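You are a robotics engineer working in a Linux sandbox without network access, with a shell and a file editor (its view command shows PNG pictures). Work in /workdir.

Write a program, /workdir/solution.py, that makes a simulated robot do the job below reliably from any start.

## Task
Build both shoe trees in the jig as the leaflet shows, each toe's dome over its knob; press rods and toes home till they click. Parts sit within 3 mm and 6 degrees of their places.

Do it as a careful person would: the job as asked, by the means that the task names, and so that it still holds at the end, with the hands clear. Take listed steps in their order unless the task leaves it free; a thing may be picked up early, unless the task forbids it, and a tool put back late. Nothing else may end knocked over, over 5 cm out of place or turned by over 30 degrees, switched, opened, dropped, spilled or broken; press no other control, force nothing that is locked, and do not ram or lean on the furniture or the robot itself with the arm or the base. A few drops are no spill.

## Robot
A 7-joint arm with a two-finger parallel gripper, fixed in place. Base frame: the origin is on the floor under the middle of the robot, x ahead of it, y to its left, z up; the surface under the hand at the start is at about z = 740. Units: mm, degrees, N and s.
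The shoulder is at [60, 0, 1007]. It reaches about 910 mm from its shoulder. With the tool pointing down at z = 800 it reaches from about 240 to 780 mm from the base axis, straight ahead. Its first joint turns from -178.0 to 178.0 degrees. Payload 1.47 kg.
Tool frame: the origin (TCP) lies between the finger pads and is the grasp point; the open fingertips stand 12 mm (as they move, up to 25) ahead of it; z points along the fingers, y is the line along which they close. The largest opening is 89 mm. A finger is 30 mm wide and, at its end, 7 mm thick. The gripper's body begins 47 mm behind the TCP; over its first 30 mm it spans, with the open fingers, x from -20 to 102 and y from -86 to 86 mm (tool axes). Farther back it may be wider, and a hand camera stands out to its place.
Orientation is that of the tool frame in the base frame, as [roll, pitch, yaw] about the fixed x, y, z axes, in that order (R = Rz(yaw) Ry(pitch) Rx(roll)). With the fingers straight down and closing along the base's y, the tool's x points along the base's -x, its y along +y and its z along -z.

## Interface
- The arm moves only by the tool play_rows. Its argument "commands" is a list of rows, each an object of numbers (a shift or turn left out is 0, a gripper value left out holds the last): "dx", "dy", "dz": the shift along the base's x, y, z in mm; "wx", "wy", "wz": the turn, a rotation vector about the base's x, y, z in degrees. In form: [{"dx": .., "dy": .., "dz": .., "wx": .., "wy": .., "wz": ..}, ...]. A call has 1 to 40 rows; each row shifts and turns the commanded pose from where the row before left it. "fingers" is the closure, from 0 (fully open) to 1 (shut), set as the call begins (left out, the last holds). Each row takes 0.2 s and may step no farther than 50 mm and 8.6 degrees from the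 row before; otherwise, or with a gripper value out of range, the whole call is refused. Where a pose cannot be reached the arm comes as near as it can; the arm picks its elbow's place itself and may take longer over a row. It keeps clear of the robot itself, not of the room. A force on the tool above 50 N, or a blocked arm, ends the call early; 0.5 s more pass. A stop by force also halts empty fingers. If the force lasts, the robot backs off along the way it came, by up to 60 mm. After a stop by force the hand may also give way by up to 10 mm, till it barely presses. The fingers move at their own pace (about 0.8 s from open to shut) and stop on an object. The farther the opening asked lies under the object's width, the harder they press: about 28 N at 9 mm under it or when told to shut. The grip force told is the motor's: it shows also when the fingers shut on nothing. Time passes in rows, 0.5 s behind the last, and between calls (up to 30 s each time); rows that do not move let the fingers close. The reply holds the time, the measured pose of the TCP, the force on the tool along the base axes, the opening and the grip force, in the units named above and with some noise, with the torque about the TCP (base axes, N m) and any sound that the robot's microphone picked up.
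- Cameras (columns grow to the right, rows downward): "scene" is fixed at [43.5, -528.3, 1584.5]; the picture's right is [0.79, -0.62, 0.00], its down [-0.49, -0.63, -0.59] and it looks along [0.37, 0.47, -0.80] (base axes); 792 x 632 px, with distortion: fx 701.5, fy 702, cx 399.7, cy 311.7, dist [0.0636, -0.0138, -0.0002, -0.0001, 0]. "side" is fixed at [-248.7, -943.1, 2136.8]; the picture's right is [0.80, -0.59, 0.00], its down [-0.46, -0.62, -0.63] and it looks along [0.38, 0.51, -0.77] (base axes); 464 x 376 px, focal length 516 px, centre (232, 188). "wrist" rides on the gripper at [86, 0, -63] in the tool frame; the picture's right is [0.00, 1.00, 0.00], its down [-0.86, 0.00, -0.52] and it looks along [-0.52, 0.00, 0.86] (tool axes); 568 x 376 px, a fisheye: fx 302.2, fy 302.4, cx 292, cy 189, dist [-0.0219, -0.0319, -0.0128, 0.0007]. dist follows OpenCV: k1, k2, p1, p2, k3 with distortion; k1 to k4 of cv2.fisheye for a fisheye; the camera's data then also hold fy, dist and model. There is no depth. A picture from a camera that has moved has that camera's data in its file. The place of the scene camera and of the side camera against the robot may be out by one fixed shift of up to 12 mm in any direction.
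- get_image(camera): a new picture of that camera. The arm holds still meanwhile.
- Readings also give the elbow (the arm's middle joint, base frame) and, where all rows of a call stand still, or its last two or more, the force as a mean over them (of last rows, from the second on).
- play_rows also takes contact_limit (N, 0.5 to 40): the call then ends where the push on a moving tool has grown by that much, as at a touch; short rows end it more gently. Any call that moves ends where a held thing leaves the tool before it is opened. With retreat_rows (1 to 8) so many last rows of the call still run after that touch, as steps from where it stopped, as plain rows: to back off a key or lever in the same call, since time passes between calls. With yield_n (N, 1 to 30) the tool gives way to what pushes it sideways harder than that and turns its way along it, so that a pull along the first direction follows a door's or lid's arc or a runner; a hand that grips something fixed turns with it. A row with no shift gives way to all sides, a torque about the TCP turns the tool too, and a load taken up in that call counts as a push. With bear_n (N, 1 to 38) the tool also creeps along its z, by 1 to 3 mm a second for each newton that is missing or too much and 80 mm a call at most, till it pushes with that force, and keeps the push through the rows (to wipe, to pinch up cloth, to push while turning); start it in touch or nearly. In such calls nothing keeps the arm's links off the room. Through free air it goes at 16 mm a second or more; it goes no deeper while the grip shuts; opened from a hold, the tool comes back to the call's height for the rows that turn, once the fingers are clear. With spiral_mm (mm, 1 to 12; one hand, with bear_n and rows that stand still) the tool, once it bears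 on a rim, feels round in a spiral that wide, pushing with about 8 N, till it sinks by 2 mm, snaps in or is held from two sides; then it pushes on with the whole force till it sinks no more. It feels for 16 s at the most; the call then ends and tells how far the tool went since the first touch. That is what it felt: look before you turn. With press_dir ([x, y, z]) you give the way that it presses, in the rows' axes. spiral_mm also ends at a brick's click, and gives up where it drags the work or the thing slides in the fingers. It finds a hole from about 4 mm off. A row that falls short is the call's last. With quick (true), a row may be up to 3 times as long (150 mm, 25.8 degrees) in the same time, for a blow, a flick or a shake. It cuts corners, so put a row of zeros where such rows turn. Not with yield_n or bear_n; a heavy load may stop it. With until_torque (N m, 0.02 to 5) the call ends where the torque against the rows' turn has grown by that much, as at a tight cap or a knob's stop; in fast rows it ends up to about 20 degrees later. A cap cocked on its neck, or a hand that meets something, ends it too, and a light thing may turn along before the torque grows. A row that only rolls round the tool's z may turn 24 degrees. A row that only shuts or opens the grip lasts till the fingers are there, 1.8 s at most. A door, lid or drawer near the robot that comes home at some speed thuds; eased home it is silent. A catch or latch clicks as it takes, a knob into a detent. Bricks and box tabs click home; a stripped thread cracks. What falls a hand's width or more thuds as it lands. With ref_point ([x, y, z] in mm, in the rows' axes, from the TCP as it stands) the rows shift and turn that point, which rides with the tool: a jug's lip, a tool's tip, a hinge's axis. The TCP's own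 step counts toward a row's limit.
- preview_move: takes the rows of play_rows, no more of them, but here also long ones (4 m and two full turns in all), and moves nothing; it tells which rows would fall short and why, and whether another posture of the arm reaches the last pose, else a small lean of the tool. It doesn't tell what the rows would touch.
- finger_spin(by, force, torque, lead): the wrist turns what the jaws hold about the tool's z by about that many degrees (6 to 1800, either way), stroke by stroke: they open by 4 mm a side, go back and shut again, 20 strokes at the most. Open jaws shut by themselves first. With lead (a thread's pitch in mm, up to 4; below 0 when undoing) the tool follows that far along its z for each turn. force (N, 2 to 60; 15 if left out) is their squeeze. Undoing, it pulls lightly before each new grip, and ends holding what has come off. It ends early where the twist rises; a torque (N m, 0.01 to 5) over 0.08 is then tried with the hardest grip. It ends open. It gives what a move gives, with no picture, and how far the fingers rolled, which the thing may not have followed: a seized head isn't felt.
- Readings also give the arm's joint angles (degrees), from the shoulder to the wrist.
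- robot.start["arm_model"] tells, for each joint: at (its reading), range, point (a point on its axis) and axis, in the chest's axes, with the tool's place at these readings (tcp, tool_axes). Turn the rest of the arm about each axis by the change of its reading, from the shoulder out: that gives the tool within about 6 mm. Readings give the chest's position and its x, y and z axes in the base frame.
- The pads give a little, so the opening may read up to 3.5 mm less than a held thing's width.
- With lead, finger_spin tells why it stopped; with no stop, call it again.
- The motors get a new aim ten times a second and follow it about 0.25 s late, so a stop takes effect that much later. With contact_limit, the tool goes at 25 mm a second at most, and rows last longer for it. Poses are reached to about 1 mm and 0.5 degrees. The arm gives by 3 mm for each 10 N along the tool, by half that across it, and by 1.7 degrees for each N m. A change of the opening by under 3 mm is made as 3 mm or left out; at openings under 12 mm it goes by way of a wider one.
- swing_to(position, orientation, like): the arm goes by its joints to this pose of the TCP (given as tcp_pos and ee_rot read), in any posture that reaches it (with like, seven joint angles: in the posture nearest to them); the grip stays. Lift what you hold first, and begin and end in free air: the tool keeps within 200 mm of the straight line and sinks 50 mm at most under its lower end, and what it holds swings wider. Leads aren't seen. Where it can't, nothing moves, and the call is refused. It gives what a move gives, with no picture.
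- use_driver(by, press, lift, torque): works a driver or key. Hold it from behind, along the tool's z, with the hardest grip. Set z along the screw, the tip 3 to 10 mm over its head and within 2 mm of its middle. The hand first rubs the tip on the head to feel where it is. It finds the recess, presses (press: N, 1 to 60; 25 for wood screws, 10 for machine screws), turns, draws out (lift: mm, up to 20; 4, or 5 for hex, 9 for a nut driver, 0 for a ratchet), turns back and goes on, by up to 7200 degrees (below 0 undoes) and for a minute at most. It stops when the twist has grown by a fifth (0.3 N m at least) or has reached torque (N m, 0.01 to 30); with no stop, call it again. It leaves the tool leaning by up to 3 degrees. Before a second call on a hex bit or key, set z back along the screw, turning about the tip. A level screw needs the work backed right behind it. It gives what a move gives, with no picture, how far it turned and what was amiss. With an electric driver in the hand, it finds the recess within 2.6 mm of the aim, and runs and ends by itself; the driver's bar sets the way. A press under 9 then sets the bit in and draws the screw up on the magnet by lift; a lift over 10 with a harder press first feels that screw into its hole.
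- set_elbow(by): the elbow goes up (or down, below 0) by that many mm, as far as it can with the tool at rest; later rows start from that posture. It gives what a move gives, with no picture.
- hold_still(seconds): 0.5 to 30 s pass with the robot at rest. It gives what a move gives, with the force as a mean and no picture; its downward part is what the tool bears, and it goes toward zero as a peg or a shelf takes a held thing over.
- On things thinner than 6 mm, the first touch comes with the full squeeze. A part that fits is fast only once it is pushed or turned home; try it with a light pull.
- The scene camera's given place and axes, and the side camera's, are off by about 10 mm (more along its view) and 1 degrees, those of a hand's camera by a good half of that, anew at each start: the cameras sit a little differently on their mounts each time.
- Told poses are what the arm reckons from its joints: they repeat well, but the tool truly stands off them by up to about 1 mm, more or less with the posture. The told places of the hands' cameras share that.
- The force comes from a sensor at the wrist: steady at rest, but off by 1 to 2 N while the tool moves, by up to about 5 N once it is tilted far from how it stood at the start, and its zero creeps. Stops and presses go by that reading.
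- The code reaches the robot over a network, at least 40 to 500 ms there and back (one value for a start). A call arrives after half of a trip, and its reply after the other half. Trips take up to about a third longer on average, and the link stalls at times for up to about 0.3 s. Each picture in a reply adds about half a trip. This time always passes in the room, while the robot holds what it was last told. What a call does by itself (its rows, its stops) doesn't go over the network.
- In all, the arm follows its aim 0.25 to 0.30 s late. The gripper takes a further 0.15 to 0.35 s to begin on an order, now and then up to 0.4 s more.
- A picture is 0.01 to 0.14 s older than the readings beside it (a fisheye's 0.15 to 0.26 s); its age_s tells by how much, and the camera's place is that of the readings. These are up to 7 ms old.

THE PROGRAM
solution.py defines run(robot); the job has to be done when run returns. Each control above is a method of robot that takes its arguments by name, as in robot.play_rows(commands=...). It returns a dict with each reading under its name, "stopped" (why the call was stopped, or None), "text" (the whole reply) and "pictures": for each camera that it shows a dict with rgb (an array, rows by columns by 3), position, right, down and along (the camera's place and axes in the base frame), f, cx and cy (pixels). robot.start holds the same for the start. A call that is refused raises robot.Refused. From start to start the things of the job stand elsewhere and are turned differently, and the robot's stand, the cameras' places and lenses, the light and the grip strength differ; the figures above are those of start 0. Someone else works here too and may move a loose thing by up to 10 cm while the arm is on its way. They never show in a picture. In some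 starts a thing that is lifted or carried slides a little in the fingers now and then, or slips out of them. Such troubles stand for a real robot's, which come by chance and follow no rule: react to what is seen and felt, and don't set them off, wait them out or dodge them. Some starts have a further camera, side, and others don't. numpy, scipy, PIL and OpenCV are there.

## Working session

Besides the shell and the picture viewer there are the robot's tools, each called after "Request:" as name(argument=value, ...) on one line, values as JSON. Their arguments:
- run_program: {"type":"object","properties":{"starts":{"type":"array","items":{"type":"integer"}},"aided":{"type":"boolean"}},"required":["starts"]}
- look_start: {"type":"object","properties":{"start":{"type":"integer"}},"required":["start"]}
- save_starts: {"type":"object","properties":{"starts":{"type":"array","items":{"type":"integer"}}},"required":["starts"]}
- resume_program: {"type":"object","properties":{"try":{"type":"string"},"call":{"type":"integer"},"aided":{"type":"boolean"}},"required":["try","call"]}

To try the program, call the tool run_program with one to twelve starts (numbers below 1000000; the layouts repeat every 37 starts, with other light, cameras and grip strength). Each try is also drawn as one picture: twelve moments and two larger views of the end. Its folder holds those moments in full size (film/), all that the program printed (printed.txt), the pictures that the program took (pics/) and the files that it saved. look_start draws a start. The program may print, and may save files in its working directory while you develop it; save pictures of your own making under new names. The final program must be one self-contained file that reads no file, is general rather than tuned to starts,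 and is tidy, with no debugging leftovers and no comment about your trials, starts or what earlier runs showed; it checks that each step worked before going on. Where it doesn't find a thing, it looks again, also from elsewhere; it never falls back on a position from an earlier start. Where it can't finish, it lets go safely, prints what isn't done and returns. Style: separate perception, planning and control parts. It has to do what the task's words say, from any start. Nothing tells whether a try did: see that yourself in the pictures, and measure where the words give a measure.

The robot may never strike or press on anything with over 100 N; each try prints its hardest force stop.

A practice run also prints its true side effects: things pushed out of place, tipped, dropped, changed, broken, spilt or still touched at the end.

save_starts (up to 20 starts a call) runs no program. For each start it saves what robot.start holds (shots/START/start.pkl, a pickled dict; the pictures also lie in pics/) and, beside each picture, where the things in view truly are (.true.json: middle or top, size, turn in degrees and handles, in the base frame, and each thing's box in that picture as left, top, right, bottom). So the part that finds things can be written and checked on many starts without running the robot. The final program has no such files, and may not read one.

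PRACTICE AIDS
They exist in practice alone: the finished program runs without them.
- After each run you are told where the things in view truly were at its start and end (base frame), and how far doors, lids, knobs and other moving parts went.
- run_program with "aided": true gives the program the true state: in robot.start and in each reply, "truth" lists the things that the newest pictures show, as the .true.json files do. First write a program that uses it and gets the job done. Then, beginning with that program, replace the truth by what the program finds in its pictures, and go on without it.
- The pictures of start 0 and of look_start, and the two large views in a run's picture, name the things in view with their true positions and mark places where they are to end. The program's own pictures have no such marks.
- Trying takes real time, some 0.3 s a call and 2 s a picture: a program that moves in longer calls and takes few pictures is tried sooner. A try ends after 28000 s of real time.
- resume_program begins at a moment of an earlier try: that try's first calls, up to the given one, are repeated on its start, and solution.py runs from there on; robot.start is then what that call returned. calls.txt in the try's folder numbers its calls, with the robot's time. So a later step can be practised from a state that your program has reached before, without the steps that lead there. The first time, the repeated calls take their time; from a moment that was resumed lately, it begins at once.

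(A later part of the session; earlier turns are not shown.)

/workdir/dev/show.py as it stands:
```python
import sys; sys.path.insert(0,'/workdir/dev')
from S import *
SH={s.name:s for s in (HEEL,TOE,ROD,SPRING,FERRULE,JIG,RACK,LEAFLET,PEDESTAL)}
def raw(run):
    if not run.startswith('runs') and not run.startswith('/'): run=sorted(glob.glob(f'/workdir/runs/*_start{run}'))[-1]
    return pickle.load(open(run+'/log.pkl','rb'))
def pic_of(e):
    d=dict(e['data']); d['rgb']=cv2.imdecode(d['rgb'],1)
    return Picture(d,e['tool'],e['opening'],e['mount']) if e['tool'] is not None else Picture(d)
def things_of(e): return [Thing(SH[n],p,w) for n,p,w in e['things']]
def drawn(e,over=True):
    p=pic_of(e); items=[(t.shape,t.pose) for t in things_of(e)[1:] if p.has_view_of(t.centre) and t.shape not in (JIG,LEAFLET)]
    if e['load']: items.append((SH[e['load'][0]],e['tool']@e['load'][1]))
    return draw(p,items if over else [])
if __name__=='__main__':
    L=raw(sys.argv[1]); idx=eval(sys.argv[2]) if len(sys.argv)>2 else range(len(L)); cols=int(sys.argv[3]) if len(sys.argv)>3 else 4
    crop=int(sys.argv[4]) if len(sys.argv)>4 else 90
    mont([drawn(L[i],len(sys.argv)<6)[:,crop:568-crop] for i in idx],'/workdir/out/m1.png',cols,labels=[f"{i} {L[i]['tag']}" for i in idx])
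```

Request:
run_program(starts=[249,262,264,265,266,267,268,269], aided=true)

```text
start 249: the program ran to its end; ended at 878 s after 462 calls; force stops 0; side effects: none; picture: runs/047_start249/film.png
truly, at the start (base frame, mm): heel block middle [336.0, 280.0, 775.0], turned 173.0 degrees; coil spring middle [635.0, -56.0, 790.0], turned 72.0 degrees; spring ferrule middle [430.0, -185.0, 746.0], turned -178.0 degrees; coil spring middle [623.0, -94.0, 790.0], turned 72.0 degrees; spring ferrule middle [589.0, 77.0, 746.0], turned -6.0 degrees; heel block middle [366.0, 137.0, 775.0], turned 160.0 degrees; coil spring middle [610.0, -132.0, 790.0], turned 72.0 degrees; spring ferrule middle [398.0, -231.0, 746.0], turned 109.0 degrees; coil spring middle [598.0, -170.0, 790.0], turned 72.0 degrees; spring ferrule middle [502.0, -207.0, 746.0], turned 43.0 degrees; brass rod middle [681.0, -71.0, 799.0], turned 72.0 degrees; brass rod middle [668.0, -109.0, 799.0], turned 72.0 degrees; toe block middle [311.0, 426.0, 755.0], turned -95.0 degrees; brass rod middle [656.0, -147.0, 799.0], turned 72.0 degrees; brass rod middle [644.0, -185.0, 799.0], turned 72.0 degrees; toe block middle [533.0, 337.0, 755.0], turned 177.0 degrees
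truly, at the end (base frame, mm): heel block middle [491.0, -25.0, 791.0], turned -89.0 degrees; coil spring middle [501.0, -38.0, 848.0], turned 137.0 degrees; spring ferrule middle [500.0, -11.0, 877.0], turned 3.0 degrees; coil spring middle [501.0, 112.0, 848.0], turned 98.0 degrees; heel block middle [491.0, 126.0, 791.0], turned -90.0 degrees; coil spring middle [501.0, 140.0, 848.0], turned 122.0 degrees; spring ferrule middle [501.0, 112.0, 877.0], turned 153.0 degrees; coil spring middle [500.0, -11.0, 848.0], turned -83.0 degrees; spring ferrule middle [500.0, 139.0, 877.0], turned -137.0 degrees; brass rod middle [500.0, -11.0, 855.0], turned -74.0 degrees; brass rod middle [501.0, -39.0, 855.0], turned -75.0 degrees; toe block middle [498.0, 126.0, 946.0], turned -90.0 degrees; brass rod middle [500.0, 112.0, 855.0], turned -120.0 degrees; brass rod middle [500.0, 140.0, 855.0], turned -75.0 degrees; toe block middle [498.0, -25.0, 946.0], turned -89.0 degrees; shoe tree jig middle [500.0, 50.0, 765.0], turned -90.0 degrees
Both shoe trees are built.

start 262: the program ran to its end; ended at 1404 s after 749 calls; force stops 0; side effects: st ferrule3 on the floor; picture: runs/047_start262/film.png
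truly, at the start (base frame, mm): heel block middle [129.0, 588.0, 775.0], turned -106.0 degrees; coil spring middle [560.0, 214.0, 790.0], turned 122.0 degrees; spring ferrule middle [282.0, 348.0, 746.0], turned 128.0 degrees; coil spring middle [582.0, 180.0, 790.0], turned 122.0 degrees; spring ferrule middle [451.0, 198.0, 746.0], turned -9.0 degrees; heel block middle [51.0, 510.0, 775.0], turned -1.0 degrees; coil spring middle [603.0, 146.0, 790.0], turned 122.0 degrees; spring ferrule middle [405.0, 142.0, 746.0], turned -68.0 degrees; coil spring middle [624.0, 112.0, 790.0], turned 122.0 degrees; spring ferrule middle [741.0, 376.0, 746.0], turned 157.0 degrees; brass rod middle [601.0, 239.0, 799.0], turned 122.0 degrees; brass rod middle [622.0, 205.0, 799.0], turned 122.0 degrees; toe block middle [329.0, 244.0, 755.0], turned -170.0 degrees; brass rod middle [644.0, 172.0, 799.0], turned 122.0 degrees; brass rod middle [665.0, 138.0, 799.0], turned 122.0 degrees; toe block middle [229.0, 425.0, 755.0], turned -43.0 degrees
truly, at the end (base frame, mm): heel block middle [365.0, 400.0, 791.0], turned -44.0 degrees; coil spring middle [361.0, 417.0, 848.0], turned 163.0 degrees; spring ferrule middle [488.0, 291.0, 877.0], turned -172.0 degrees; coil spring middle [486.0, 292.0, 848.0], turned -50.0 degrees; spring ferrule middle [381.0, 397.0, 877.0], turned 22.0 degrees; heel block middle [470.0, 294.0, 791.0], turned -44.0 degrees; coil spring middle [382.0, 398.0, 848.0], turned 150.0 degrees; spring ferrule middle [466.0, 310.0, 877.0], turned -39.0 degrees; coil spring middle [466.0, 310.0, 848.0], turned -7.0 degrees; brass rod middle [467.0, 310.0, 855.0], turned 177.0 degrees; brass rod middle [487.0, 291.0, 855.0], turned -12.0 degrees; toe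 block middle [329.0, 244.0, 755.0], turned -170.0 degrees; brass rod middle [381.0, 397.0, 855.0], turned 31.0 degrees; brass rod middle [361.0, 417.0, 855.0], turned -123.0 degrees; toe block middle [229.0, 425.0, 755.0], turned -43.0 degrees; shoe tree jig middle [424.0, 354.0, 765.0], turned -45.0 degrees
Trouble with a rod: it slipped in the fingers.
Trouble with a rod: it is not seen in its place.
Trouble with a ferrule: it is not seen in its place.
Trouble with a ferrule: it is not seen in its place.
Stopped, as no more ferrules are to be found. Not done: the ferrules, toes.

start 264: the program ran to its end; ended at 939 s after 494 calls; force stops 0; side effects: none; picture: runs/047_start264/film.png
truly, at the start (base frame, mm): heel block middle [226.0, 458.0, 775.0], turned -12.0 degrees; coil spring middle [509.0, 111.0, 790.0], turned 166.0 degrees; spring ferrule middle [751.0, 210.0, 746.0], turned 113.0 degrees; coil spring middle [548.0, 101.0, 790.0], turned 166.0 degrees; spring ferrule middle [467.0, 363.0, 746.0], turned 40.0 degrees; heel block middle [49.0, 495.0, 775.0], turned 171.0 degrees; coil spring middle [587.0, 91.0, 790.0], turned 166.0 degrees; spring ferrule middle [777.0, 182.0, 746.0], turned -48.0 degrees; coil spring middle [625.0, 81.0, 790.0], turned 166.0 degrees; spring ferrule middle [664.0, -26.0, 746.0], turned -170.0 degrees; brass rod middle [521.0, 157.0, 799.0], turned 166.0 degrees; brass rod middle [560.0, 147.0, 799.0], turned 166.0 degrees; toe block middle [244.0, 284.0, 755.0], turned 178.0 degrees; brass rod middle [598.0, 138.0, 799.0], turned 166.0 degrees; brass rod middle [637.0, 128.0, 799.0], turned 166.0 degrees; toe block middle [189.0, 588.0, 755.0], turned 139.0 degrees
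truly, at the end (base frame, mm): heel block middle [436.0, 258.0, 791.0], turned -45.0 degrees; coil spring middle [325.0, 382.0, 848.0], turned 16.0 degrees; coil spring middle [346.0, 362.0, 848.0], turned -45.0 degrees; heel block middle [329.0, 365.0, 791.0], turned -45.0 degrees; coil spring middle [433.0, 275.0, 848.0], turned 148.0 degrees; coil spring middle [452.0, 255.0, 848.0], turned -167.0 degrees; brass rod middle [452.0, 255.0, 855.0], turned -165.0 degrees; brass rod middle [346.0, 362.0, 855.0], turned 60.0 degrees; toe block middle [441.0, 263.0, 946.0], turned -45.0 degrees; brass rod middle [433.0, 275.0, 855.0], turned 44.0 degrees; brass rod middle [326.0, 382.0, 855.0], turned 46.0 degrees; toe block middle [334.0, 370.0, 946.0], turned -45.0 degrees; shoe tree jig middle [389.0, 318.0, 765.0], turned -45.0 degrees
Both shoe trees are built.

start 265: the program ran to its end; ended at 856 s after 440 calls; force stops 0; side effects: none; picture: runs/047_start265/film.png
truly, at the start (base frame, mm): heel block middle [482.0, 245.0, 775.0], turned -166.0 degrees; coil spring middle [474.0, -293.0, 790.0], turned 99.0 degrees; spring ferrule middle [452.0, -580.0, 746.0], turned 92.0 degrees; coil spring middle [480.0, -333.0, 790.0], turned 99.0 degrees; spring ferrule middle [391.0, -408.0, 746.0], turned 142.0 degrees; heel block middle [309.0, 290.0, 775.0], turned -145.0 degrees; coil spring middle [487.0, -372.0, 790.0], turned 99.0 degrees; spring ferrule middle [409.0, -365.0, 746.0], turned 16.0 degrees; coil spring middle [493.0, -412.0, 790.0], turned 99.0 degrees; spring ferrule middle [278.0, -418.0, 746.0], turned 167.0 degrees; brass rod middle [521.0, -285.0, 799.0], turned 99.0 degrees; brass rod middle [528.0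, -325.0, 799.0], turned 99.0 degrees; toe block middle [664.0, 209.0, 755.0], turned -135.0 degrees; brass rod middle [534.0, -364.0, 799.0], turned 99.0 degrees; brass rod middle [541.0, -404.0, 799.0], turned 99.0 degrees; toe block middle [427.0, 135.0, 755.0], turned -108.0 degrees
truly, at the end (base frame, mm): heel block middle [441.0, -25.0, 791.0], turned -91.0 degrees; coil spring middle [449.0, -11.0, 848.0], turned -45.0 degrees; coil spring middle [451.0, -188.0, 848.0], turned -92.0 degrees; heel block middle [441.0, -174.0, 791.0], turned -90.0 degrees; coil spring middle [449.0, -40.0, 848.0], turned -22.0 degrees; coil spring middle [450.0, -160.0, 848.0], turned 102.0 degrees; brass rod middle [450.0, -11.0, 855.0], turned -25.0 degrees; brass rod middle [450.0, -188.0, 855.0], turned 89.0 degrees; toe block middle [448.0, -174.0, 946.0], turned -90.0 degrees; brass rod middle [450.0, -160.0, 855.0], turned 136.0 degrees; brass rod middle [450.0, -39.0, 855.0], turned -30.0 degrees; toe block middle [447.0, -25.0, 946.0], turned -90.0 degrees; shoe tree jig middle [450.0, -100.0, 765.0], turned -90.0 degrees; leaflet middle [711.0, -129.0, 873.0], turned -91.0 degrees
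Both shoe trees are built.

start 266: the program ran to its end; ended at 858 s after 439 calls; force stops 0; side effects: none; picture: runs/047_start266/film.png
truly, at the start (base frame, mm): heel block middle [558.0, 206.0, 775.0], turned 61.0 degrees; coil spring middle [434.0, -221.0, 790.0], turned 92.0 degrees; spring ferrule middle [302.0, 66.0, 746.0], turned -128.0 degrees; coil spring middle [436.0, -261.0, 790.0], turned 92.0 degrees; spring ferrule middle [378.0, -429.0, 746.0], turned 8.0 degrees; heel block middle [405.0, 343.0, 775.0], turned 9.0 degrees; coil spring middle [437.0, -301.0, 790.0], turned 92.0 degrees; spring ferrule middle [276.0, -291.0, 746.0], turned 92.0 degrees; coil spring middle [439.0, -341.0, 790.0], turned 92.0 degrees; spring ferrule middle [340.0, -70.0, 746.0], turned -172.0 degrees; brass rod middle [482.0, -219.0, 799.0], turned 92.0 degrees; brass rod middle [484.0, -259.0, 799.0], turned 92.0 degrees; toe block middle [362.0, 243.0, 755.0], turned 92.0 degrees; brass rod middle [485.0, -299.0, 799.0], turned 92.0 degrees; brass rod middle [487.0, -339.0, 799.0], turned 92.0 degrees; toe block middle [416.0, 474.0, 755.0], turned 35.0 degrees
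truly, at the end (base frame, mm): heel block middle [441.0, 76.0, 791.0], turned -91.0 degrees; coil spring middle [451.0, 89.0, 848.0], turned 167.0 degrees; spring ferrule middle [451.0, 89.0, 877.0], turned 113.0 degrees; coil spring middle [451.0, -60.0, 848.0], turned -78.0 degrees; spring ferrule middle [451.0, -60.0, 877.0], turned 53.0 degrees; heel block middle [441.0, -75.0, 791.0], turned -91.0 degrees; coil spring middle [451.0, 61.0, 848.0], turned 137.0 degrees; spring ferrule middle [450.0, -89.0, 877.0], turned -17.0 degrees; coil spring middle [450.0, -88.0, 848.0], turned 104.0 degrees; spring ferrule middle [451.0, 61.0, 877.0], turned 142.0 degrees; brass rod middle [450.0, 61.0, 855.0], turned 134.0 degrees; brass rod middle [450.0, -89.0, 855.0], turned -30.0 degrees; toe block middle [448.0, 75.0, 946.0], turned -90.0 degrees; brass rod middle [451.0, -61.0, 855.0], turned -45.0 degrees; brass rod middle [451.0, 89.0, 855.0], turned 151.0 degrees; toe block middle [448.0, -75.0, 946.0], turned -90.0 degrees
Both shoe trees are built.

start 267: the program ran to its end; ended at 1168 s after 627 calls; force stops 0; side effects: none; picture: runs/047_start267/film.png
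truly, at the start (base frame, mm): heel block middle [504.0, 256.0, 775.0], turned 1.0 degrees; coil spring middle [497.0, -219.0, 790.0], turned 83.0 degrees; spring ferrule middle [314.0, -143.0, 746.0], turned -43.0 degrees; coil spring middle [492.0, -258.0, 790.0], turned 83.0 degrees; spring ferrule middle [359.0, -135.0, 746.0], turned -18.0 degrees; heel block middle [336.0, -17.0, 775.0], turned 98.0 degrees; coil spring middle [487.0, -298.0, 790.0], turned 83.0 degrees; spring ferrule middle [512.0, -410.0, 746.0], turned 147.0 degrees; coil spring middle [482.0, -338.0, 790.0], turned 83.0 degrees; spring ferrule middle [350.0, -72.0, 746.0], turned -6.0 degrees; brass rod middle [545.0, -224.0, 799.0], turned 83.0 degrees; brass rod middle [540.0, -264.0, 799.0], turned 83.0 degrees; toe block middle [305.0, 321.0, 755.0], turned -171.0 degrees; brass rod middle [535.0, -304.0, 799.0], turned 83.0 degrees; brass rod middle [530.0, -344.0, 799.0], turned 83.0 degrees; toe block middle [537.0, 414.0, 755.0], turned 98.0 degrees
truly, at the end (base frame, mm): heel block middle [441.0, -75.0, 791.0], turned -90.0 degrees; coil spring middle [450.0, 89.0, 848.0], turned 136.0 degrees; coil spring middle [451.0, -89.0, 848.0], turned -93.0 degrees; heel block middle [441.0, 75.0, 791.0], turned -90.0 degrees; coil spring middle [450.0, 61.0, 848.0], turned 135.0 degrees; spring ferrule middle [451.0, -88.0, 877.0], turned -138.0 degrees; coil spring middle [451.0, -61.0, 848.0], turned -52.0 degrees; brass rod middle [450.0, 61.0, 855.0], turned -90.0 degrees; brass rod middle [451.0, -89.0, 855.0], turned 105.0 degrees; toe block middle [448.0, -75.0, 946.0], turned -89.0 degrees; brass rod middle [451.0, -61.0, 855.0], turned -46.0 degrees; brass rod middle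 [450.0, 89.0, 855.0], turned 136.0 degrees; toe block middle [448.0, 74.0, 946.0], turned -90.0 degrees; shoe tree jig middle [450.0, 0.0, 765.0], turned -90.0 degrees
Trouble with a heel: it slipped in the fingers.
Trouble with a toe: it slipped in the fingers.
Both shoe trees are built.

start 268: the program ran to its end; ended at 990 s after 502 calls; force stops 0; side effects: none; picture: runs/047_start268/film.png
truly, at the start (base frame, mm): heel block middle [67.0, 440.0, 775.0], turned -155.0 degrees; coil spring middle [521.0, 133.0, 790.0], turned 156.0 degrees; spring ferrule middle [556.0, 354.0, 746.0], turned -56.0 degrees; coil spring middle [557.0, 117.0, 790.0], turned 156.0 degrees; spring ferrule middle [399.0, 163.0, 746.0], turned 115.0 degrees; heel block middle [289.0, 217.0, 775.0], turned 13.0 degrees; coil spring middle [594.0, 101.0, 790.0], turned 156.0 degrees; spring ferrule middle [740.0, 150.0, 746.0], turned -104.0 degrees; coil spring middle [630.0, 85.0, 790.0], turned 156.0 degrees; spring ferrule middle [733.0, 50.0, 746.0], turned -27.0 degrees; brass rod middle [540.0, 177.0, 799.0], turned 156.0 degrees; brass rod middle [577.0, 161.0, 799.0], turned 156.0 degrees; toe block middle [248.0, 481.0, 755.0], turned -47.0 degrees; brass rod middle [613.0, 145.0, 799.0], turned 156.0 degrees; brass rod middle [650.0, 129.0, 799.0], turned 156.0 degrees; toe block middle [433.0, 479.0, 803.0], turned 134.0 degrees
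truly, at the end (base frame, mm): heel block middle [329.0, 364.0, 791.0], turned -43.0 degrees; coil spring middle [325.0, 381.0, 848.0], turned 15.0 degrees; coil spring middle [346.0, 362.0, 848.0], turned 146.0 degrees; heel block middle [435.0, 259.0, 791.0], turned -43.0 degrees; coil spring middle [432.0, 276.0, 848.0], turned 146.0 degrees; coil spring middle [452.0, 256.0, 848.0], turned 148.0 degrees; brass rod middle [452.0, 256.0, 855.0], turned -89.0 degrees; brass rod middle [346.0, 362.0, 855.0], turned 61.0 degrees; toe block middle [334.0, 370.0, 946.0], turned -45.0 degrees; brass rod middle [432.0, 275.0, 855.0], turned -179.0 degrees; brass rod middle [326.0, 381.0, 855.0], turned 32.0 degrees; toe block middle [440.0, 264.0, 946.0], turned -43.0 degrees; shoe tree jig middle [389.0, 318.0, 765.0], turned -45.0 degrees
Trouble with a toe: it slipped in the fingers.
Both shoe trees are built.

start 269: the program ran to its end; ended at 881 s after 487 calls; force stops 0; side effects: none; picture: runs/047_start269/film.png
truly, at the start (base frame, mm): heel block middle [619.0, 440.0, 775.0], turned -23.0 degrees; coil spring middle [567.0, 77.0, 790.0], turned 169.0 degrees; spring ferrule middle [404.0, 304.0, 746.0], turned 32.0 degrees; coil spring middle [606.0, 69.0, 790.0], turned 169.0 degrees; spring ferrule middle [733.0, 297.0, 746.0], turned 77.0 degrees; heel block middle [324.0, 442.0, 775.0], turned 123.0 degrees; coil spring middle [645.0, 62.0, 790.0], turned 169.0 degrees; spring ferrule middle [778.0, 188.0, 746.0], turned -76.0 degrees; coil spring middle [684.0, 54.0, 790.0], turned 169.0 degrees; spring ferrule middle [726.0, -16.0, 746.0], turned -40.0 degrees; brass rod middle [576.0, 124.0, 799.0], turned 169.0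 degrees; brass rod middle [616.0, 117.0, 799.0], turned 169.0 degrees; toe block middle [178.0, 528.0, 755.0], turned -114.0 degrees; brass rod middle [655.0, 109.0, 799.0], turned 169.0 degrees; brass rod middle [694.0, 101.0, 799.0], turned 169.0 degrees; toe block middle [383.0, 604.0, 755.0], turned -1.0 degrees
truly, at the end (base frame, mm): heel block middle [541.0, 294.0, 791.0], turned -46.0 degrees; coil spring middle [539.0, 310.0, 848.0], turned -2.0 degrees; spring ferrule middle [557.0, 290.0, 877.0], turned 34.0 degrees; coil spring middle [433.0, 417.0, 848.0], turned -149.0 degrees; spring ferrule middle [452.0, 397.0, 877.0], turned 166.0 degrees; heel block middle [436.0, 400.0, 791.0], turned -45.0 degrees; coil spring middle [452.0, 396.0, 848.0], turned -38.0 degrees; coil spring middle [557.0, 289.0, 848.0], turned -46.0 degrees; brass rod middle [433.0, 416.0, 855.0], turned 45.0 degrees; brass rod middle [452.0, 397.0, 855.0], turned 60.0 degrees; toe block middle [441.0, 405.0, 946.0], turned -45.0 degrees; brass rod middle [557.0, 290.0, 855.0], turned 180.0 degrees; brass rod middle [538.0, 310.0, 855.0], turned -138.0 degrees; toe block middle [546.0, 298.0, 946.0], turned -45.0 degrees; shoe tree jig middle [495.0, 354.0, 765.0], turned -45.0 degrees
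Both shoe trees are built.
```

```bash
cd /workdir; python3 dev/audit.py 262 | cut -c1-170; grep -h "elbow aside\|loaded swing" runs/047*/trace.txt | cut -c1-140 | head -50
```

```text
262 insert looks 43 put_downs 0
   #39 t=332 rod true [583. 254. 771.] tilt 90 vs built in d=132 views<views_of<find_mi
   #47 t=380 heel true [364. 401. 794.] tilt 8 vs built in d=8 inspect<insert<build_i
   #47 t=380 rod true [373. 404. 859.] tilt 9 vs built in d=12 inspect<insert<build_i
   #48 t=386 rod true [372. 404. 859.] tilt 9 vs built in d=12 inspect<insert<build_i
   #50 t=397 rod true [375. 395. 856.] tilt 5 vs built in d=7 inspect<insert<build_i
   #52 t=429 rod true [499. 464. 744.] tilt 90 vs built in d=175 stands<build_in
   #119 t=949 ferrule true [462. 202. 747.] tilt 90 vs built in d=160 stands<build_in
   #147 t=1114 ferrule true [ 719. -189.    7.] tilt 90 vs loose d=876 stands<build_in
   323 ## Trouble with a rod: it slipped in the fingers.
   443 ## Trouble with a rod: it is not seen in its place.
   963 ## Trouble with a ferrule: it is not seen in its place.
   1130 ## Trouble with a ferrule: it is not seen in its place.
   1390 ## Stopped, as no more ferrules are to be found. Not done: the ferrules, toes.
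93    loaded swing from -15 True [0.2 0.  0. ] 
226    loaded swing from 15 True [ 0.1  0.  -0.2] 
276    loaded swing from 15 True [ 0.2 -0.1  0. ] 
326    loaded swing from 14 True [ 0.  -0.3 -0.1] 
606    loaded swing from 16 True [ 0.   0.2 -0.1] 
704    loaded swing from -17 True [ 0.3 -0.8  0.5] 
852    loaded swing from -14 True [-0.1 -0.1  0. ] 
11    elbow aside -23 j2 14 room 30 load False
171    loaded swing from 16 True [0.  0.1 0.4] 
267    loaded swing from 16 True [-0.5 -0.3  0.2] 
378    loaded swing from 16 True [-0.1 -0.2 -0.4] 
514    loaded swing from -14 True [-0.1  0.3 -0.3] 
518    loaded swing from -17 True [0.4 0.1 0. ] 
587    loaded swing from 16 True [ 0.  -0.4 -0.2] 
637    loaded swing from 16 True [0.  0.  0.2] 
1023    loaded swing from -18 True [0.2 0.  0.1] 
312    loaded swing from 16 True [ 0.2 -0.2  0. ] 
316    elbow aside 23 j2 0 room 30 load True
491    loaded swing from 16 True [ 0.  -0.1  0. ] 
603    loaded swing from 18 True [ 0.3  0.1 -0.3] 
743    loaded swing from 18 True [ 0.   0.4 -0.2] 
804    elbow aside 24 j2 41 room 30 load False
822    loaded swing from 23 True [-0.8  0.1  0.3] 
828    loaded swing from 18 True [ 0.3 -0.4 -0.4] 
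868    loaded swing from -16 True [0.4 0.2 0. ] 
873    loaded swing from -14 True [-0.1 -0.4 -0.4] 
89    loaded swing from -17 True [-0.1  0.   0. ] 
92    loaded swing from -16 True [0.2 0.2 0.5] 
252    loaded swing from 14 True [ 0.2 -0.3  0. ] 
681    loaded swing from 17 True [ 0.1 -0.3  0.5] 
687    loaded swing from 13 True [0. 0. 0.] 
823    loaded swing from -19 True [0.1 0.1 0.8] 
829    loaded swing from -14 True [-0.1 -0.3  0.6] 
92    loaded swing from -14 True [ 0.1 -0.2 -0.1] 
164    elbow aside -28 j2 8 room 30 load False
180    loaded swing from -28 True [ 0.   0.  -0.3] 
352    loaded swing from 18 True [ 0.1 -0.2  0.1] 
623    loaded swing from 16 True [ 0.3 -0.1  0.1] 
757    loaded swing from -17 True [0.2 0.3 0.2] 
761    loaded swing from -19 True [0.  0.1 0.1] 
820    loaded swing from 18 True [0.4 0.4 0.1] 
825    loaded swing from -13 True [ 0.2 -0.4 -0.2] 
830    loaded swing from -16 True [-0.3  0.   0.3] 
186    elbow aside -18 j2 -8 room 13 load False
275    elbow aside -14 j2 -24 room 12 load False
534    loaded swing from 13 True [ 0.  -0.1  0. ] 
713    loaded swing from -16 True [0.1 0.1 0.1] 
718    loaded swing from 13 True [-0.1 -0.5  0.3] 
801    loaded swing from -14 True [-0.3 -0.1 -0.1] 
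846    loaded swing from 15 True [-0.1 -0.3  0.2] 
```

```bash
cd /workdir && grep -n "##" runs/047_start262/trace.txt | cut -c1-120; grep -v "confirm<search\|press<\| explain \|confirm<approach\|confirm<take\|inspect<take\|set_opening<grip" runs/047_start262/trace.txt | awk '$1>=230 && $1<=1130' | uniq | cut -c1-150 | head -170
```

```text
122:323 ## Trouble with a rod: it slipped in the fingers.
186:443 ## Trouble with a rod: it is not seen in its place.
385:963 ## Trouble with a ferrule: it is not seen in its place.
470:1130 ## Trouble with a ferrule: it is not seen in its place.
543:1390 ## Stopped, as no more ferrules are to be found. Not done: the ferrules, toes.
234    feel<insert [467.3 310.9 906.7] F [ 0.1 -0.4  0.7] w 6.6 stopped in row 12: TOUCH  
234  inserted [ 0.2 -0.3 -1. ] w 6.6 tilt 0.5
243   #30 confirm<is_seen rod [-0.  -0.2 -0.6  0.2 -0.1 -0.  -0.3] 0.92 55
243 approach rod [643.8 171.6 799.7] cost 0.0 final True w 7 z [ 0. -0. -1.]
259    truth-est(tool) [-0.3  0.   0.5] tilt 0 0.1
267    loaded swing from 16 True [-0.5 -0.3  0.2] 
271    truth-est(tool) [-0.5 -0.3  0.2] tilt 0 0.5
271   #34 inspect<insert rod [-0.2  0.1 -0.1 -0.3 -0.1 -0.  -0.9] 0.84 73
271   #34 confirm<insert heel [-0.  -0.1  0.   0.  -0.   0.  -0.1] 0.93 87
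282    feel<insert [381.8 398.3 907.9] F [ 0.  -0.4  1.1] w 6.6 stopped in row 10: TOUCH  
282  inserted [ 0.2 -0.5  0.8] w 6.6 tilt 0.2
291   #35 confirm<is_seen rod [-0.5 -0.7 -1.2  0.2 -0.1  0.  -0.3] 0.99 66
291 approach rod [664.7 137.9 799.6] cost 0.3 final True w 7 z [ 0. -0. -1.]
319    truth-est(tool) [-0.9  0.6  0.6] tilt 0 0.1
323    travel<insert [581.3 213.4 945.1] F [ 0.1 -0.4 -0.1] w 0.0 stopped in row 11: the held thing left the tool; the commanded pose is now the measu
323   !travel it slipped in the fingers [361.7 417.5 944.6] [ 0. -0. -1.]
323 ## Trouble with a rod: it slipped in the fingers.
337   #40 confirm<is_seen rod [-1.8 -1.  -0.2 -0.  -0.2  0.  -0. ] 0.23 120
352   #43 confirm<is_seen rod [-1.6 -0.1 -0.  -0.1 -0.2 -0.   0.1] 0.22 218
352 approach rod [584.  254.2 771.5] cost 5.2 final True w 7 z [ 0.2 -0.7 -0.7]
370    truth-est(tool) [-17.5  -0.3  11.5] tilt 73 89.8
378    loaded swing from 16 True [-0.1 -0.2 -0.4] 
380    truth-est(tool) [-18.   -0.1  12.2] tilt 19 179.7
380   #47 inspect<insert rod [-0.1 -1.3 -0.  -0.5 -0.   0.  -0.8] 0.68 106
380   #47 inspect<insert rod [-0.1 -1.4 -0.  -0.2 -0.   0.  -0.9] 0.76 106
380   #47 confirm<insert heel [-0.4 -0.9  0.1  0.  -0.  -1.6  0.5] 0.56 108
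384    feel<insert [359.1 423.2 934.2] F [ 1.1 -1.7  0. ] w 6.6 stopped in row 8: TOUCH  
386    truth-est(tool) [-18.2   1.4  12.5] tilt 19 179.8
386   #48 inspect<insert rod [ 0.  -0.4  0.   0.5 -0.  -0.  -0.5] 0.59 107
386   #48 inspect<insert rod [ 0.1 -0.7  0.1  0.7 -0.  -0.  -0.2] 0.56 107
386   #48 confirm<insert heel [-0.2 -0.3  0.   0.  -0.  -0.8  0.5] 0.57 106
390    feel<insert [357.8 422.5 933.9] F [ 1.6 -1.8  0.2] w 6.6 stopped in row 8: TOUCH  
391    truth-est(tool) [-18.1   0.6  12.3] tilt 19 179.5
391   #49 inspect<insert rod [ 0.  -0.3  0.   0.6 -0.  -0.  -0.5] 0.59 106
391   #49 inspect<insert rod [ 0.1 -0.7  0.1  0.4 -0.  -0.   0.1] 0.53 107
391   #49 confirm<insert heel [-0.7  0.1  0.   0.  -0.   1.1  0.4] 0.53 107
396    feel<insert [359.6 421.5 931.4] F [ 1.4 -1.5  0.3] w 6.6 stopped in row 11: TOUCH  
397    truth-est(tool) [-18.2   0.9  12.5] tilt 19 179.9
397   #50 inspect<insert rod [ 0.1 -0.6  0.1  0.6  0.  -0.   0.3] 0.26 106
397   #50 inspect<insert rod [ 0.  -1.8  0.   0.4 -0.  -0.   0.3] 0.39 108
397   #50 confirm<insert heel [-1.3 -1.4  0.   0.  -0.  -1.5  0.3] 0.55 107
402    feel<insert [355.9 423.1 926.1] F [ 1.3 -1.4  0.6] w 6.6 stopped in row 14: TOUCH  
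404    truth-est(tool) [-18.2   0.8  12.6] tilt 19 179.5
404   #51 inspect<insert rod [ 0.  -0.8  0.1  0.4 -0.  -0.  -0.2] 0.21 106
404   #51 inspect<insert rod [ 0.  -1.7  0.   0.1 -0.  -0.   0. ] 0.41 114
404   #51 confirm<insert heel [-0.2 -0.2  0.   0.  -0.  -1.9  0.2] 0.52 108
412    feel<insert [360.6 418.8 918.3] F [ 2.3 -0.9 -0.8] w 6.6 stopped in row 4: TOUCH  
412  inserted [-4.1 -0.4 14.2] w 6.6 tilt 179.6
429   #52 confirm<is_seen rod [ 1.7  1.5  1.2 -0.5  0.6 -0.  -0. ] 0.5 78
443 ## Trouble with a rod: it is not seen in its place.
482 approach rod [499.5 463.9 743.5] cost 4.6 final True w 7 z [ 0. -0. -1.]
508    truth-est(tool) [-0.6 -0.4  0.7] tilt 90 90.3
514    loaded swing from -14 True [-0.1  0.3 -0.3] 
518    loaded swing from -17 True [0.4 0.1 0. ] 
522    truth-est(tool) [-0.3 -0.1  0.3] tilt 0 179.8
522   #68 inspect<insert rod [ 0.  -0.1  0.   0.  -0.  -0.  -0.2] 0.9 42
527    feel<insert [346.  432.1 892.8] F [ 2.2 -2.1  0.9] w 6.6 stopped in row 12: TOUCH  
529    truth-est(tool) [ 0.  -0.2  0.4] tilt 0 179.8
529   #69 inspect<insert rod [ 0.  -0.   0.1  0.  -0.  -0.  -0.2] 0.94 42
529   #69 inspect<insert rod [ 0.  -0.   0.   0.  -0.  -0.  -0.2] 0.94 42
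534    feel<insert [346.  432.1 892.9] F [ 2.2 -2.3  1.2] w 6.6 stopped in row 12: TOUCH  
535    truth-est(tool) [0.  0.1 0.8] tilt 0 179.8
535   #70 inspect<insert rod [-0.   0.1  0.   0.   0.  -0.  -0.2] 0.94 42
535   #70 inspect<insert rod [ 0.   0.1  0.   0.   0.  -0.  -0.2] 0.94 42
535   #70 confirm<insert heel [0. 0. 0. 0. 0. 0. 0.] 0.0 0
546    feel<insert [345.7 433.4 867.2] F [ 4.3 -2.2 -1.2] w 6.6 stopped in row 10: TOUCH snap 
546  inserted [ 0.9 -0.7 -0.3] w 6.6 tilt 179.8
557   #71 confirm<is_seen rod [ 0.5  0.5 -1.4  0.  -0.1  0.  -0.1] 0.83 71
557 approach spring [581.7 180.  790.5] cost 1.7 final True w 13.6 z [ 0. -0. -1.]
580    truth-est(tool) [-0.6  0.4 -0.8] tilt 0 0.1
587    loaded swing from 16 True [ 0.  -0.4 -0.2] 
590    truth-est(tool) [-0.2 -0.2 -0.5] tilt 0 0.3
590   #75 inspect<insert spring [-0.  -0.1  0.  -0.  -0.1 -0.  -0.3] 0.93 24
590   #75 confirm<insert heel [-0.4  0.1  0.   0.   0.  -0.8 -0. ] 0.9 58
603    feel<insert [486.6 291.2 874. ] F [ 0.4 -0.1  0.2] w 13.3 stopped in row 11: TOUCH  
603  inserted [ 0.6  0.3 -1.1] w 13.3 tilt 0.3
607   #76 confirm<is_seen spring [ 0.5  0.  -1.   0.1 -0.1 -0.  -0.9] 0.81 51
607 approach spring [624.  112.2 790.4] cost 1.8 final True w 13.6 z [ 0. -0. -1.]
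631    truth-est(tool) [ 0.6 -0.2 -0.3] tilt 0 0.1
637    loaded swing from 16 True [0.  0.  0.2] 
642    truth-est(tool) [0.4 0.4 0.2] tilt 0 0.2
642   #80 inspect<insert spring [-0.   0.4  0.1  0.  -0.1 -0.  -0.3] 0.91 25
642   #80 confirm<insert heel [-0.5 -0.2 -0.  -0.   0.  -0.5 -0.2] 0.81 64
655    feel<insert [466.8 309.7 875.1] F [ 0.1 -0.2  0.2] w 13.3 stopped in row 10: TOUCH  
655  inserted [ 0.1  0.4 -0.7] w 13.3 tilt 0.2
658   #81 confirm<is_seen spring [ 0.2 -0.1 -1.  -0.  -0.  -0.  -0.9] 0.9 40
658 approach spring [602.9 146.2 790.4] cost 4.0 final True w 13.6 z [ 0. -0. -1.]
686    truth-est(tool) [-0.3 -0.3 -0.2] tilt 0 0.1
691    truth-est(tool) [-0.3 -0.6 -0.6] tilt 1 0.3
691   #85 inspect<insert spring [-0.1  0.1 -0.1 -0.1 -0.  -0.  -0.2] 0.93 23
691   #85 confirm<insert heel [ 1.1  1.8  0.   0.   0.   3.6 -0.2] 0.86 61
704    feel<insert [381.7 397.6 874.3] F [ 0.1 -0.5  0. ] w 14.0 stopped in row 10: TOUCH  
704  inserted [ 0.7 -3.7 -0.4] w 14.0 tilt 0.3
708   #86 confirm<is_seen spring [-0.1  0.7  1.1  0.   0.1  0.  -0.1] 0.29 32
724   #89 confirm<is_seen spring [ 1.3 -1.1 -0.4  0.   0.1  0.  -0.5] 0.56 46
724   #89 confirm<is_seen spring [ 0.7  0.7 -0.2 -0.   0.  -0.   0.1] 0.21 50
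724   #89 confirm<is_seen spring [ 0.1  3.   0.  -0.1  0.   0.  -0.2] 0.78 49
724 approach spring [560.6 213.9 790.4] cost 1.9 final True w 13.6 z [-0. -0. -1.]
743    truth-est(tool) [ 0.6  0.2 -0.5] tilt 0 0.1
748    truth-est(tool) [ 0.4  0.3 -0.1] tilt 1 0.4
748   #93 inspect<insert spring [ 0.   0.3  0.1 -0.  -0.  -0.  -0.2] 0.88 23
748   #93 inspect<insert spring [ 0.1  0.3  0.1 -0.  -0.  -0.  -0.2] 0.89 23
748   #93 confirm<insert heel [ 1.   1.7 -0.   0.  -0.   4.  -0.2] 0.93 72
761    feel<insert [361.1 417.8 874.3] F [ 0.4 -0.6  0.1] w 13.3 stopped in row 10: TOUCH  
761  inserted [ 1.2 -1.4 -0.5] w 13.3 tilt 0.4
765   #94 confirm<is_seen spring [ 0.9  0.4 -1.4  0.1 -0.   0.  -0.2] 0.87 23
765 approach ferrule [282.3 348.5 746. ] cost 1.5 final True w 16 z [ 0.  0. -1.]
786    truth-est(tool) [-0.   0.   0.4] tilt 0 0.0
791    truth-est(tool) [ 0.1 -0.1  0.3] tilt 0 0.3
791   #98 inspect<insert ferrule [-0.   0.   0.  -0.   0.  -0.  -0.3] 1.0 17
791   #98 confirm<insert heel [ 0.3  0.  -0.   0.  -0.  -0.4 -0.2] 0.87 66
801    feel<insert [488.4 290.6 896.8] F [ 0.3 -0.5  0. ] w 16.0 stopped in row 11: TOUCH  
801  inserted [-0.9 -0.4 -0.4] w 16.0 tilt 0.3
805   #99 confirm<is_seen ferrule [ 0.2 -0.2  0.2  0.  -0.  -0.  -0.2] 0.99 26
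805 approach ferrule [404.7 141.5 746. ] cost 1.6 final True w 16 z [-0.  0. -1.]
821    truth-est(tool) [-0.5 -0.4 -0. ] tilt 0 0.0
826    truth-est(tool) [-0.3 -0.8 -0.2] tilt 0 0.1
826   #103 inspect<insert ferrule [-0.  -0.   0.   0.   0.   0.  -0.1] 0.94 16
826   #103 inspect<insert ferrule [ 0.  -0.   0.   0.   0.   0.  -0.1] 0.94 16
826   #103 confirm<insert heel [-0.5  1.4  0.   0.  -0.  -3.9  0.5] 0.8 68
836    feel<insert [467.9 312.5 897.4] F [ 0.3 -0.6  0.2] w 14.8 stopped in row 10: TOUCH  
836  inserted [ 0.8 -1.7 -0.2] w 14.8 tilt 0.1
840   #104 confirm<is_seen ferrule [ 0.   0.2 -0.6 -0.   0.   0.  -0.1] 0.74 27
840 approach ferrule [451.3 197.8 746. ] cost 2.0 final True w 16 z [-0. -0. -1.]
861    truth-est(tool) [0.1 0.5 0.6] tilt 0 0.0
869    truth-est(tool) [-0.7 -0.  -0.4] tilt 0 0.2
869   #108 inspect<insert ferrule [-0.   0.1  0.   0.   0.   0.  -0.2] 1.0 17
869   #108 inspect<insert ferrule [ 0.   0.1  0.   0.   0.   0.  -0.2] 1.0 17
869   #108 confirm<insert heel [ 1.   1.8 -0.  -0.   0.   3.7 -0. ] 0.92 50
873    feel<insert [379.6 394.3 935.4] F [0.2 0.  0.6] w 15.6 stopped in row 13: TOUCH  
875    truth-est(tool) [-0.2 -0.7  0. ] tilt 0 0.2
875   #109 inspect<insert ferrule [-0.   0.   0.   0.   0.   0.  -0.2] 1.0 17
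875   #109 inspect<insert ferrule [-0.   0.   0.  -0.   0.   0.  -0.2] 1.0 17
875   #109 confirm<insert heel [ 1.   2.  -0.  -0.   0.   3.9  0.1] 0.88 51
880    feel<insert [378.9 394.1 935.5] F [ 0.3 -0.3  0.4] w 15.6 stopped in row 11: TOUCH  
881    truth-est(tool) [-0.6 -0.   0.3] tilt 0 0.2
881   #110 inspect<insert ferrule [-0.   0.   0.   0.   0.   0.  -0.2] 1.0 17
881   #110 confirm<insert heel [ 1.1  1.9 -0.  -0.   0.   3.8 -0. ] 0.94 50
886    feel<insert [379.5 392.5 935.5] F [ 0.3 -0.5 -0.1] w 15.6 stopped in row 12: TOUCH  
888    truth-est(tool) [ 0.1  0.1 -0.3] tilt 0 0.5
888   #111 inspect<insert ferrule [-0.  -0.   0.   0.   0.   0.  -0.2] 1.0 17
888   #111 confirm<insert heel [ 0.9  2.  -0.  -0.   0.   3.9  0.1] 0.92 50
892    feel<insert [378.7 396.1 935.6] F [ 0.3 -0.4 -0.2] w 15.6 stopped in row 13: TOUCH  
894    truth-est(tool) [-0.2  0.4 -0.3] tilt 0 0.1
894   #112 inspect<insert ferrule [-0.   0.   0.  -0.   0.   0.  -0.2] 1.0 17
894   #112 confirm<insert heel [ 0.8  2.1 -0.  -0.   0.   4.   0.1] 0.86 50
899    feel<insert [380.2 390.7 935.5] F [ 0.6 -0.5  0.5] w 15.6 stopped in row 12: TOUCH  
901    truth-est(tool) [ 0.4 -0.5 -0.4] tilt 0 0.5
901   #113 inspect<insert ferrule [-0.   0.   0.   0.   0.   0.  -0.2] 1.0 17
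901   #113 confirm<insert heel [ 1.   1.8 -0.  -0.   0.   4.   0.1] 0.9 50
906    feel<insert [377.7 398.2 935.5] F [ 0.4 -0.2  0.4] w 15.6 stopped in row 12: TOUCH  
907    truth-est(tool) [-0.3 -0.3 -0.4] tilt 0 0.6
907   #114 inspect<insert ferrule [-0.  -0.   0.  -0.   0.   0.  -0.2] 1.0 17
907   #114 confirm<insert heel [ 0.9  2.6 -0.  -0.   0.   2.8  0.1] 0.8 50
912    feel<insert [381.2 394.6 935.3] F [ 0.3 -0.5  0.4] w 15.6 stopped in row 13: TOUCH  
914    truth-est(tool) [-0.3 -0.4  0.3] tilt 0 0.4
914   #115 inspect<insert ferrule [-0.   0.   0.  -0.   0.   0.  -0.2] 1.0 17
914   #115 confirm<insert heel [ 1.   1.8 -0.  -0.   0.   4.2  0.1] 0.88 52
919    feel<insert [377.1 394.1 935.2] F [ 0.5 -0.2  0.5] w 15.6 stopped in row 14: TOUCH  
921    truth-est(tool) [-0.2  0.1  0.2] tilt 0 0.4
921   #116 inspect<insert ferrule [-0.   0.   0.  -0.   0.   0.  -0.2] 1.0 17
921   #116 confirm<insert heel [ 0.9  2.2 -0.  -0.   0.   4.1  0.1] 0.89 50
926    feel<insert [380.1 388.4 935.6] F [ 0.5 -0.1  0.5] w 15.6 stopped in row 14: TOUCH  
928    truth-est(tool) [-0.1  0.1 -0.2] tilt 1 0.7
928   #117 inspect<insert ferrule [-0.   0.   0.  -0.   0.   0.  -0.2] 1.0 17
928   #117 confirm<insert heel [ 0.9  1.9 -0.  -0.   0.   4.1  0. ] 0.89 50
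933    feel<insert [377.5 400.5 935.6] F [ 0.2 -0.4  0.4] w 15.6 stopped in row 14: TOUCH  
934    truth-est(tool) [ 0.1 -0.1 -0.1] tilt 0 0.1
934   #118 inspect<insert ferrule [-0.   0.   0.  -0.   0.   0.  -0.2] 1.0 17
934   #118 confirm<insert heel [ 1.1  1.9 -0.  -0.   0.   4.2  0.1] 0.88 51
```

```bash
cd /workdir && awk '$1>=352 && $1<=372' runs/047_start262/trace.txt | cut -c1-140; python3 dev/show.py 262 "[44,45,46,47,108,103]" 3; sed -n '33,137p' src/b_things.py
```

```text
352   #43 confirm<is_seen rod [-1.6 -0.1 -0.  -0.1 -0.2 -0.   0.1] 0.22 218
352    explain rod [584.2 254.5 771.5] [-0.2  1.  -0. ] 0.44
352    explain rod [584.2 254.5 771.5] [-0.2  1.  -0. ] 0.45
352    explain rod [584.  254.2 771.5] [-0.  1.  0.] 0.8
352 approach rod [584.  254.2 771.5] cost 5.2 final True w 7 z [ 0.2 -0.7 -0.7]
358   #44 confirm<approach rod [-0.4  0.1 -0.1  0.   0.  -0.1 -0.3] 0.85 101
366   #45 confirm<take rod [-0.2 -0.  -0.   0.   0.   0.1 -0.4] 0.86 157
368    set_opening<grip [563.3 298.9 777.8] F [ 1.5 -1.9 -0.3] w 6.6   
370    truth-est(tool) [-17.5  -0.3  11.5] tilt 73 89.8
370   #46 inspect<take rod [-0.  -0.5 -0.  -0.1 -0.   0.  -0.5] 0.33 106
370   #46 inspect<take rod [-0.1 -0.9 -0.   0.2 -0.  -0.  -1. ] 0.39 106


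def rectangle(half_x, half_y, z):
    return np.array([[half_x, half_y, z], [-half_x, half_y, z], [-half_x, -half_y, z], [half_x, -half_y, z]])


def lathe(*profile):
    return np.vstack([circle(radius, z) for radius, z in profile])


@dataclass
class Marking:
    """A closed outline on a face, seen only from the side that the face's normal points to."""
    corners: np.ndarray
    normal: np.ndarray
    cue: str


@dataclass(eq=False)
class Shape:
    """What is known of a kind of thing: convex solids and markings to see, boxes to keep clear of."""
    name: str
    solids: list
    boxes: list
    markings: list = field(default_factory=list)
    colours: tuple = ()
    rests: dict = field(default_factory=dict)        # the ways it rests on a table
    steady: dict = field(default_factory=dict)       # those that it may be put down in, and at what cost
    round: bool = False
    rocking: float = 0.1       # by so many degrees it may be tilted from a way to rest
    toppled: float = 1.0       # the odds that it is not upright, where it is too far off to tell
    coloured: float = 1.0      # the share of it that shows its own colour, and not a mirrored one, when upright

    def __post_init__(self):
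        self.points = np.vstack([points for points, _ in self.solids])
        self.centre = (self.solids[0][0].min(0) + self.solids[0][0].max(0)) / 2
        self.radius = np.linalg.norm(self.points - self.centre, axis=1).max()
        self.area = 0.8 * np.prod(np.sort(np.ptp(self.points, axis=0))[1:])

    def freedom(self, pose):
        """How far a thing that rests about so may be shifted along, and turned about, the base's axes."""
        upright = abs(pose[2, 2]) > 0.95
        tilt = 0.1 if upright else self.rocking
        return 30, 30, 0.3 if upright or self.round else 0.8, tilt, tilt, 0.01 if upright and self.round else 30

    def turn_range(self, rest):
        """Through how many degrees about the vertical it takes up different places when it rests so."""
        return 360 if not self.round else 180 if rest == 'lying' else 1

    def resting(self, rest, x, y, yaw, level=TABLE_Z):
        """The pose in which the thing rests on a level with its centre over (x, y)."""
        pose = turn(Z, yaw) @ self.rests[rest] @ shift(*-self.centre)
        return moved(pose, (x, y, level - apply(pose, self.points)[:, 2].min()))

    def settled(self, pose, level=TABLE_Z):
        """The pose that the thing comes to rest in when it is let go on a level about so."""
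        ups = [rest[2, :3] for rest in self.rests.values()]
        if self.round:
            ups = [unit(pose[2, :3] * (Z if abs(pose[2, 2]) > 0.7 else X + Y))]
        up = pose[:3, :3] @ max(ups, key=lambda up: pose[2, :3] @ up)
        pose = turned_about(pose, apply(pose, self.centre), unit(np.cross(up, Z)) * angle_between(up, Z))
        return moved(pose, (level - apply(pose, self.points)[:, 2].min()) * Z)


def holes(z, normal):
    return [Marking(circle(3.75, z, 16) + side * HOLE_X * X, normal, 'dark') for side in (-1, 1)]


def make_heel():
    """Origin between the holes on top, +y towards the knob."""
    levels = ((-70, 17.8, -15.5, 15.8), (-66, 21.0, -18.3, 18.7), (-60, 23.6, -19.8, 21.8), (-50, 25.8, -20.7, 24.4),
              (-40, 26.9, -21.0, 25.9), (0, 27.0, -21.0, 26.0))
    body = np.vstack([d_section(half, flat, dome, z) for z, half, flat, dome in levels])
    knob = apply(shift(z=-14) @ turn(X, -90), lathe((2.8, 30.5), (6.5, 35.0), (6.5, 37.5), (4.5, 39.5)))
    rests = {'upright': np.eye(4), 'upside down': turn(X, 180), 'on its flat': turn(X, 90)}
    for roll, pitch in ((0, 20), (25, 18), (45, 9), (60, 0), (82, 0)):        # the knob props it up
        rests.update({f'rolled by {side}': turn(X, pitch - 90) @ turn(Z, side) for side in (-roll, roll)})
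    steady = {'upright': 0, 'upside down': 0, 'on its flat': 0, 'rolled by -82': 2, 'rolled by 82': 2}
    boxes = [((-27, -21, -70), (27, 26, 0)), ((-7, 26, -21), (7, 40, -7))]
    return Shape('heel', [(body, 'wood'), (knob, 'brass')], boxes, holes(0, Z), ('wood', 'brass'), rests, steady,
                 rocking=4.0)


def make_toe():
    """Origin between the holes in its foot, +y towards the dome, +z towards the tip."""
    levels = ((0, 38.9, -20.8, 25.9), (30, 38.9, -20.9, 25.6), (45, 38.9, -20.8, 23.3), (60, 37.9, -20.7, 20.0),
              (75, 35.9, -20.4, 16.2), (90, 32.4, -19.8, 12.2), (100, 29.3, -19.2, 9.2), (110, 24.6, -18.4, 5.8),
              (117, 19.9, -17.3, 2.7), (122, 14.8, -16.1, -0.3), (125, 9.6, -14.1, -3.4), (126, 6.8, -13.0, -5.4))
    body = np.vstack([d_section(half, flat, dome, z) for z, half, flat, dome in levels])

    def slot(x, y_low, y_high, normal):
        corners = [[x - 1.75, y_low, 45], [x + 1.75, y_low, 45], [x + 1.75, y_high, 85], [x - 1.75, y_high, 85]]
        return Marking(np.array(corners), unit(normal), 'dark')

    slots = [slot(x, -20.6, -19.5, -Y) for x in (-20, 20)]
    slots += [slot(x, 19.6, 9.2, (x / 45, 1, 0.26)) for x in (-20, 20)]
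    rests = {'upright': np.eye(4), 'on its dome': turn(X, -103.5), 'on its sole': turn(X, 90)}
    return Shape('toe', [(body, 'wood')], [((-39, -21, 0), (39, 26, 70)), ((-36, -21, 70), (36, 17, 126))],
                 holes(0, -Z) + slots, ('wood',), rests, dict.fromkeys(rests, 0), rocking=2.0)


def make_round(name, radius, length, bevel, cue, colours, **looks):
    """A turned part: origin in the middle, z along its axis."""
    half = length / 2
    body = lathe((radius - bevel, -half), (radius, bevel - half), (radius, half - bevel), (radius - bevel, half))
```

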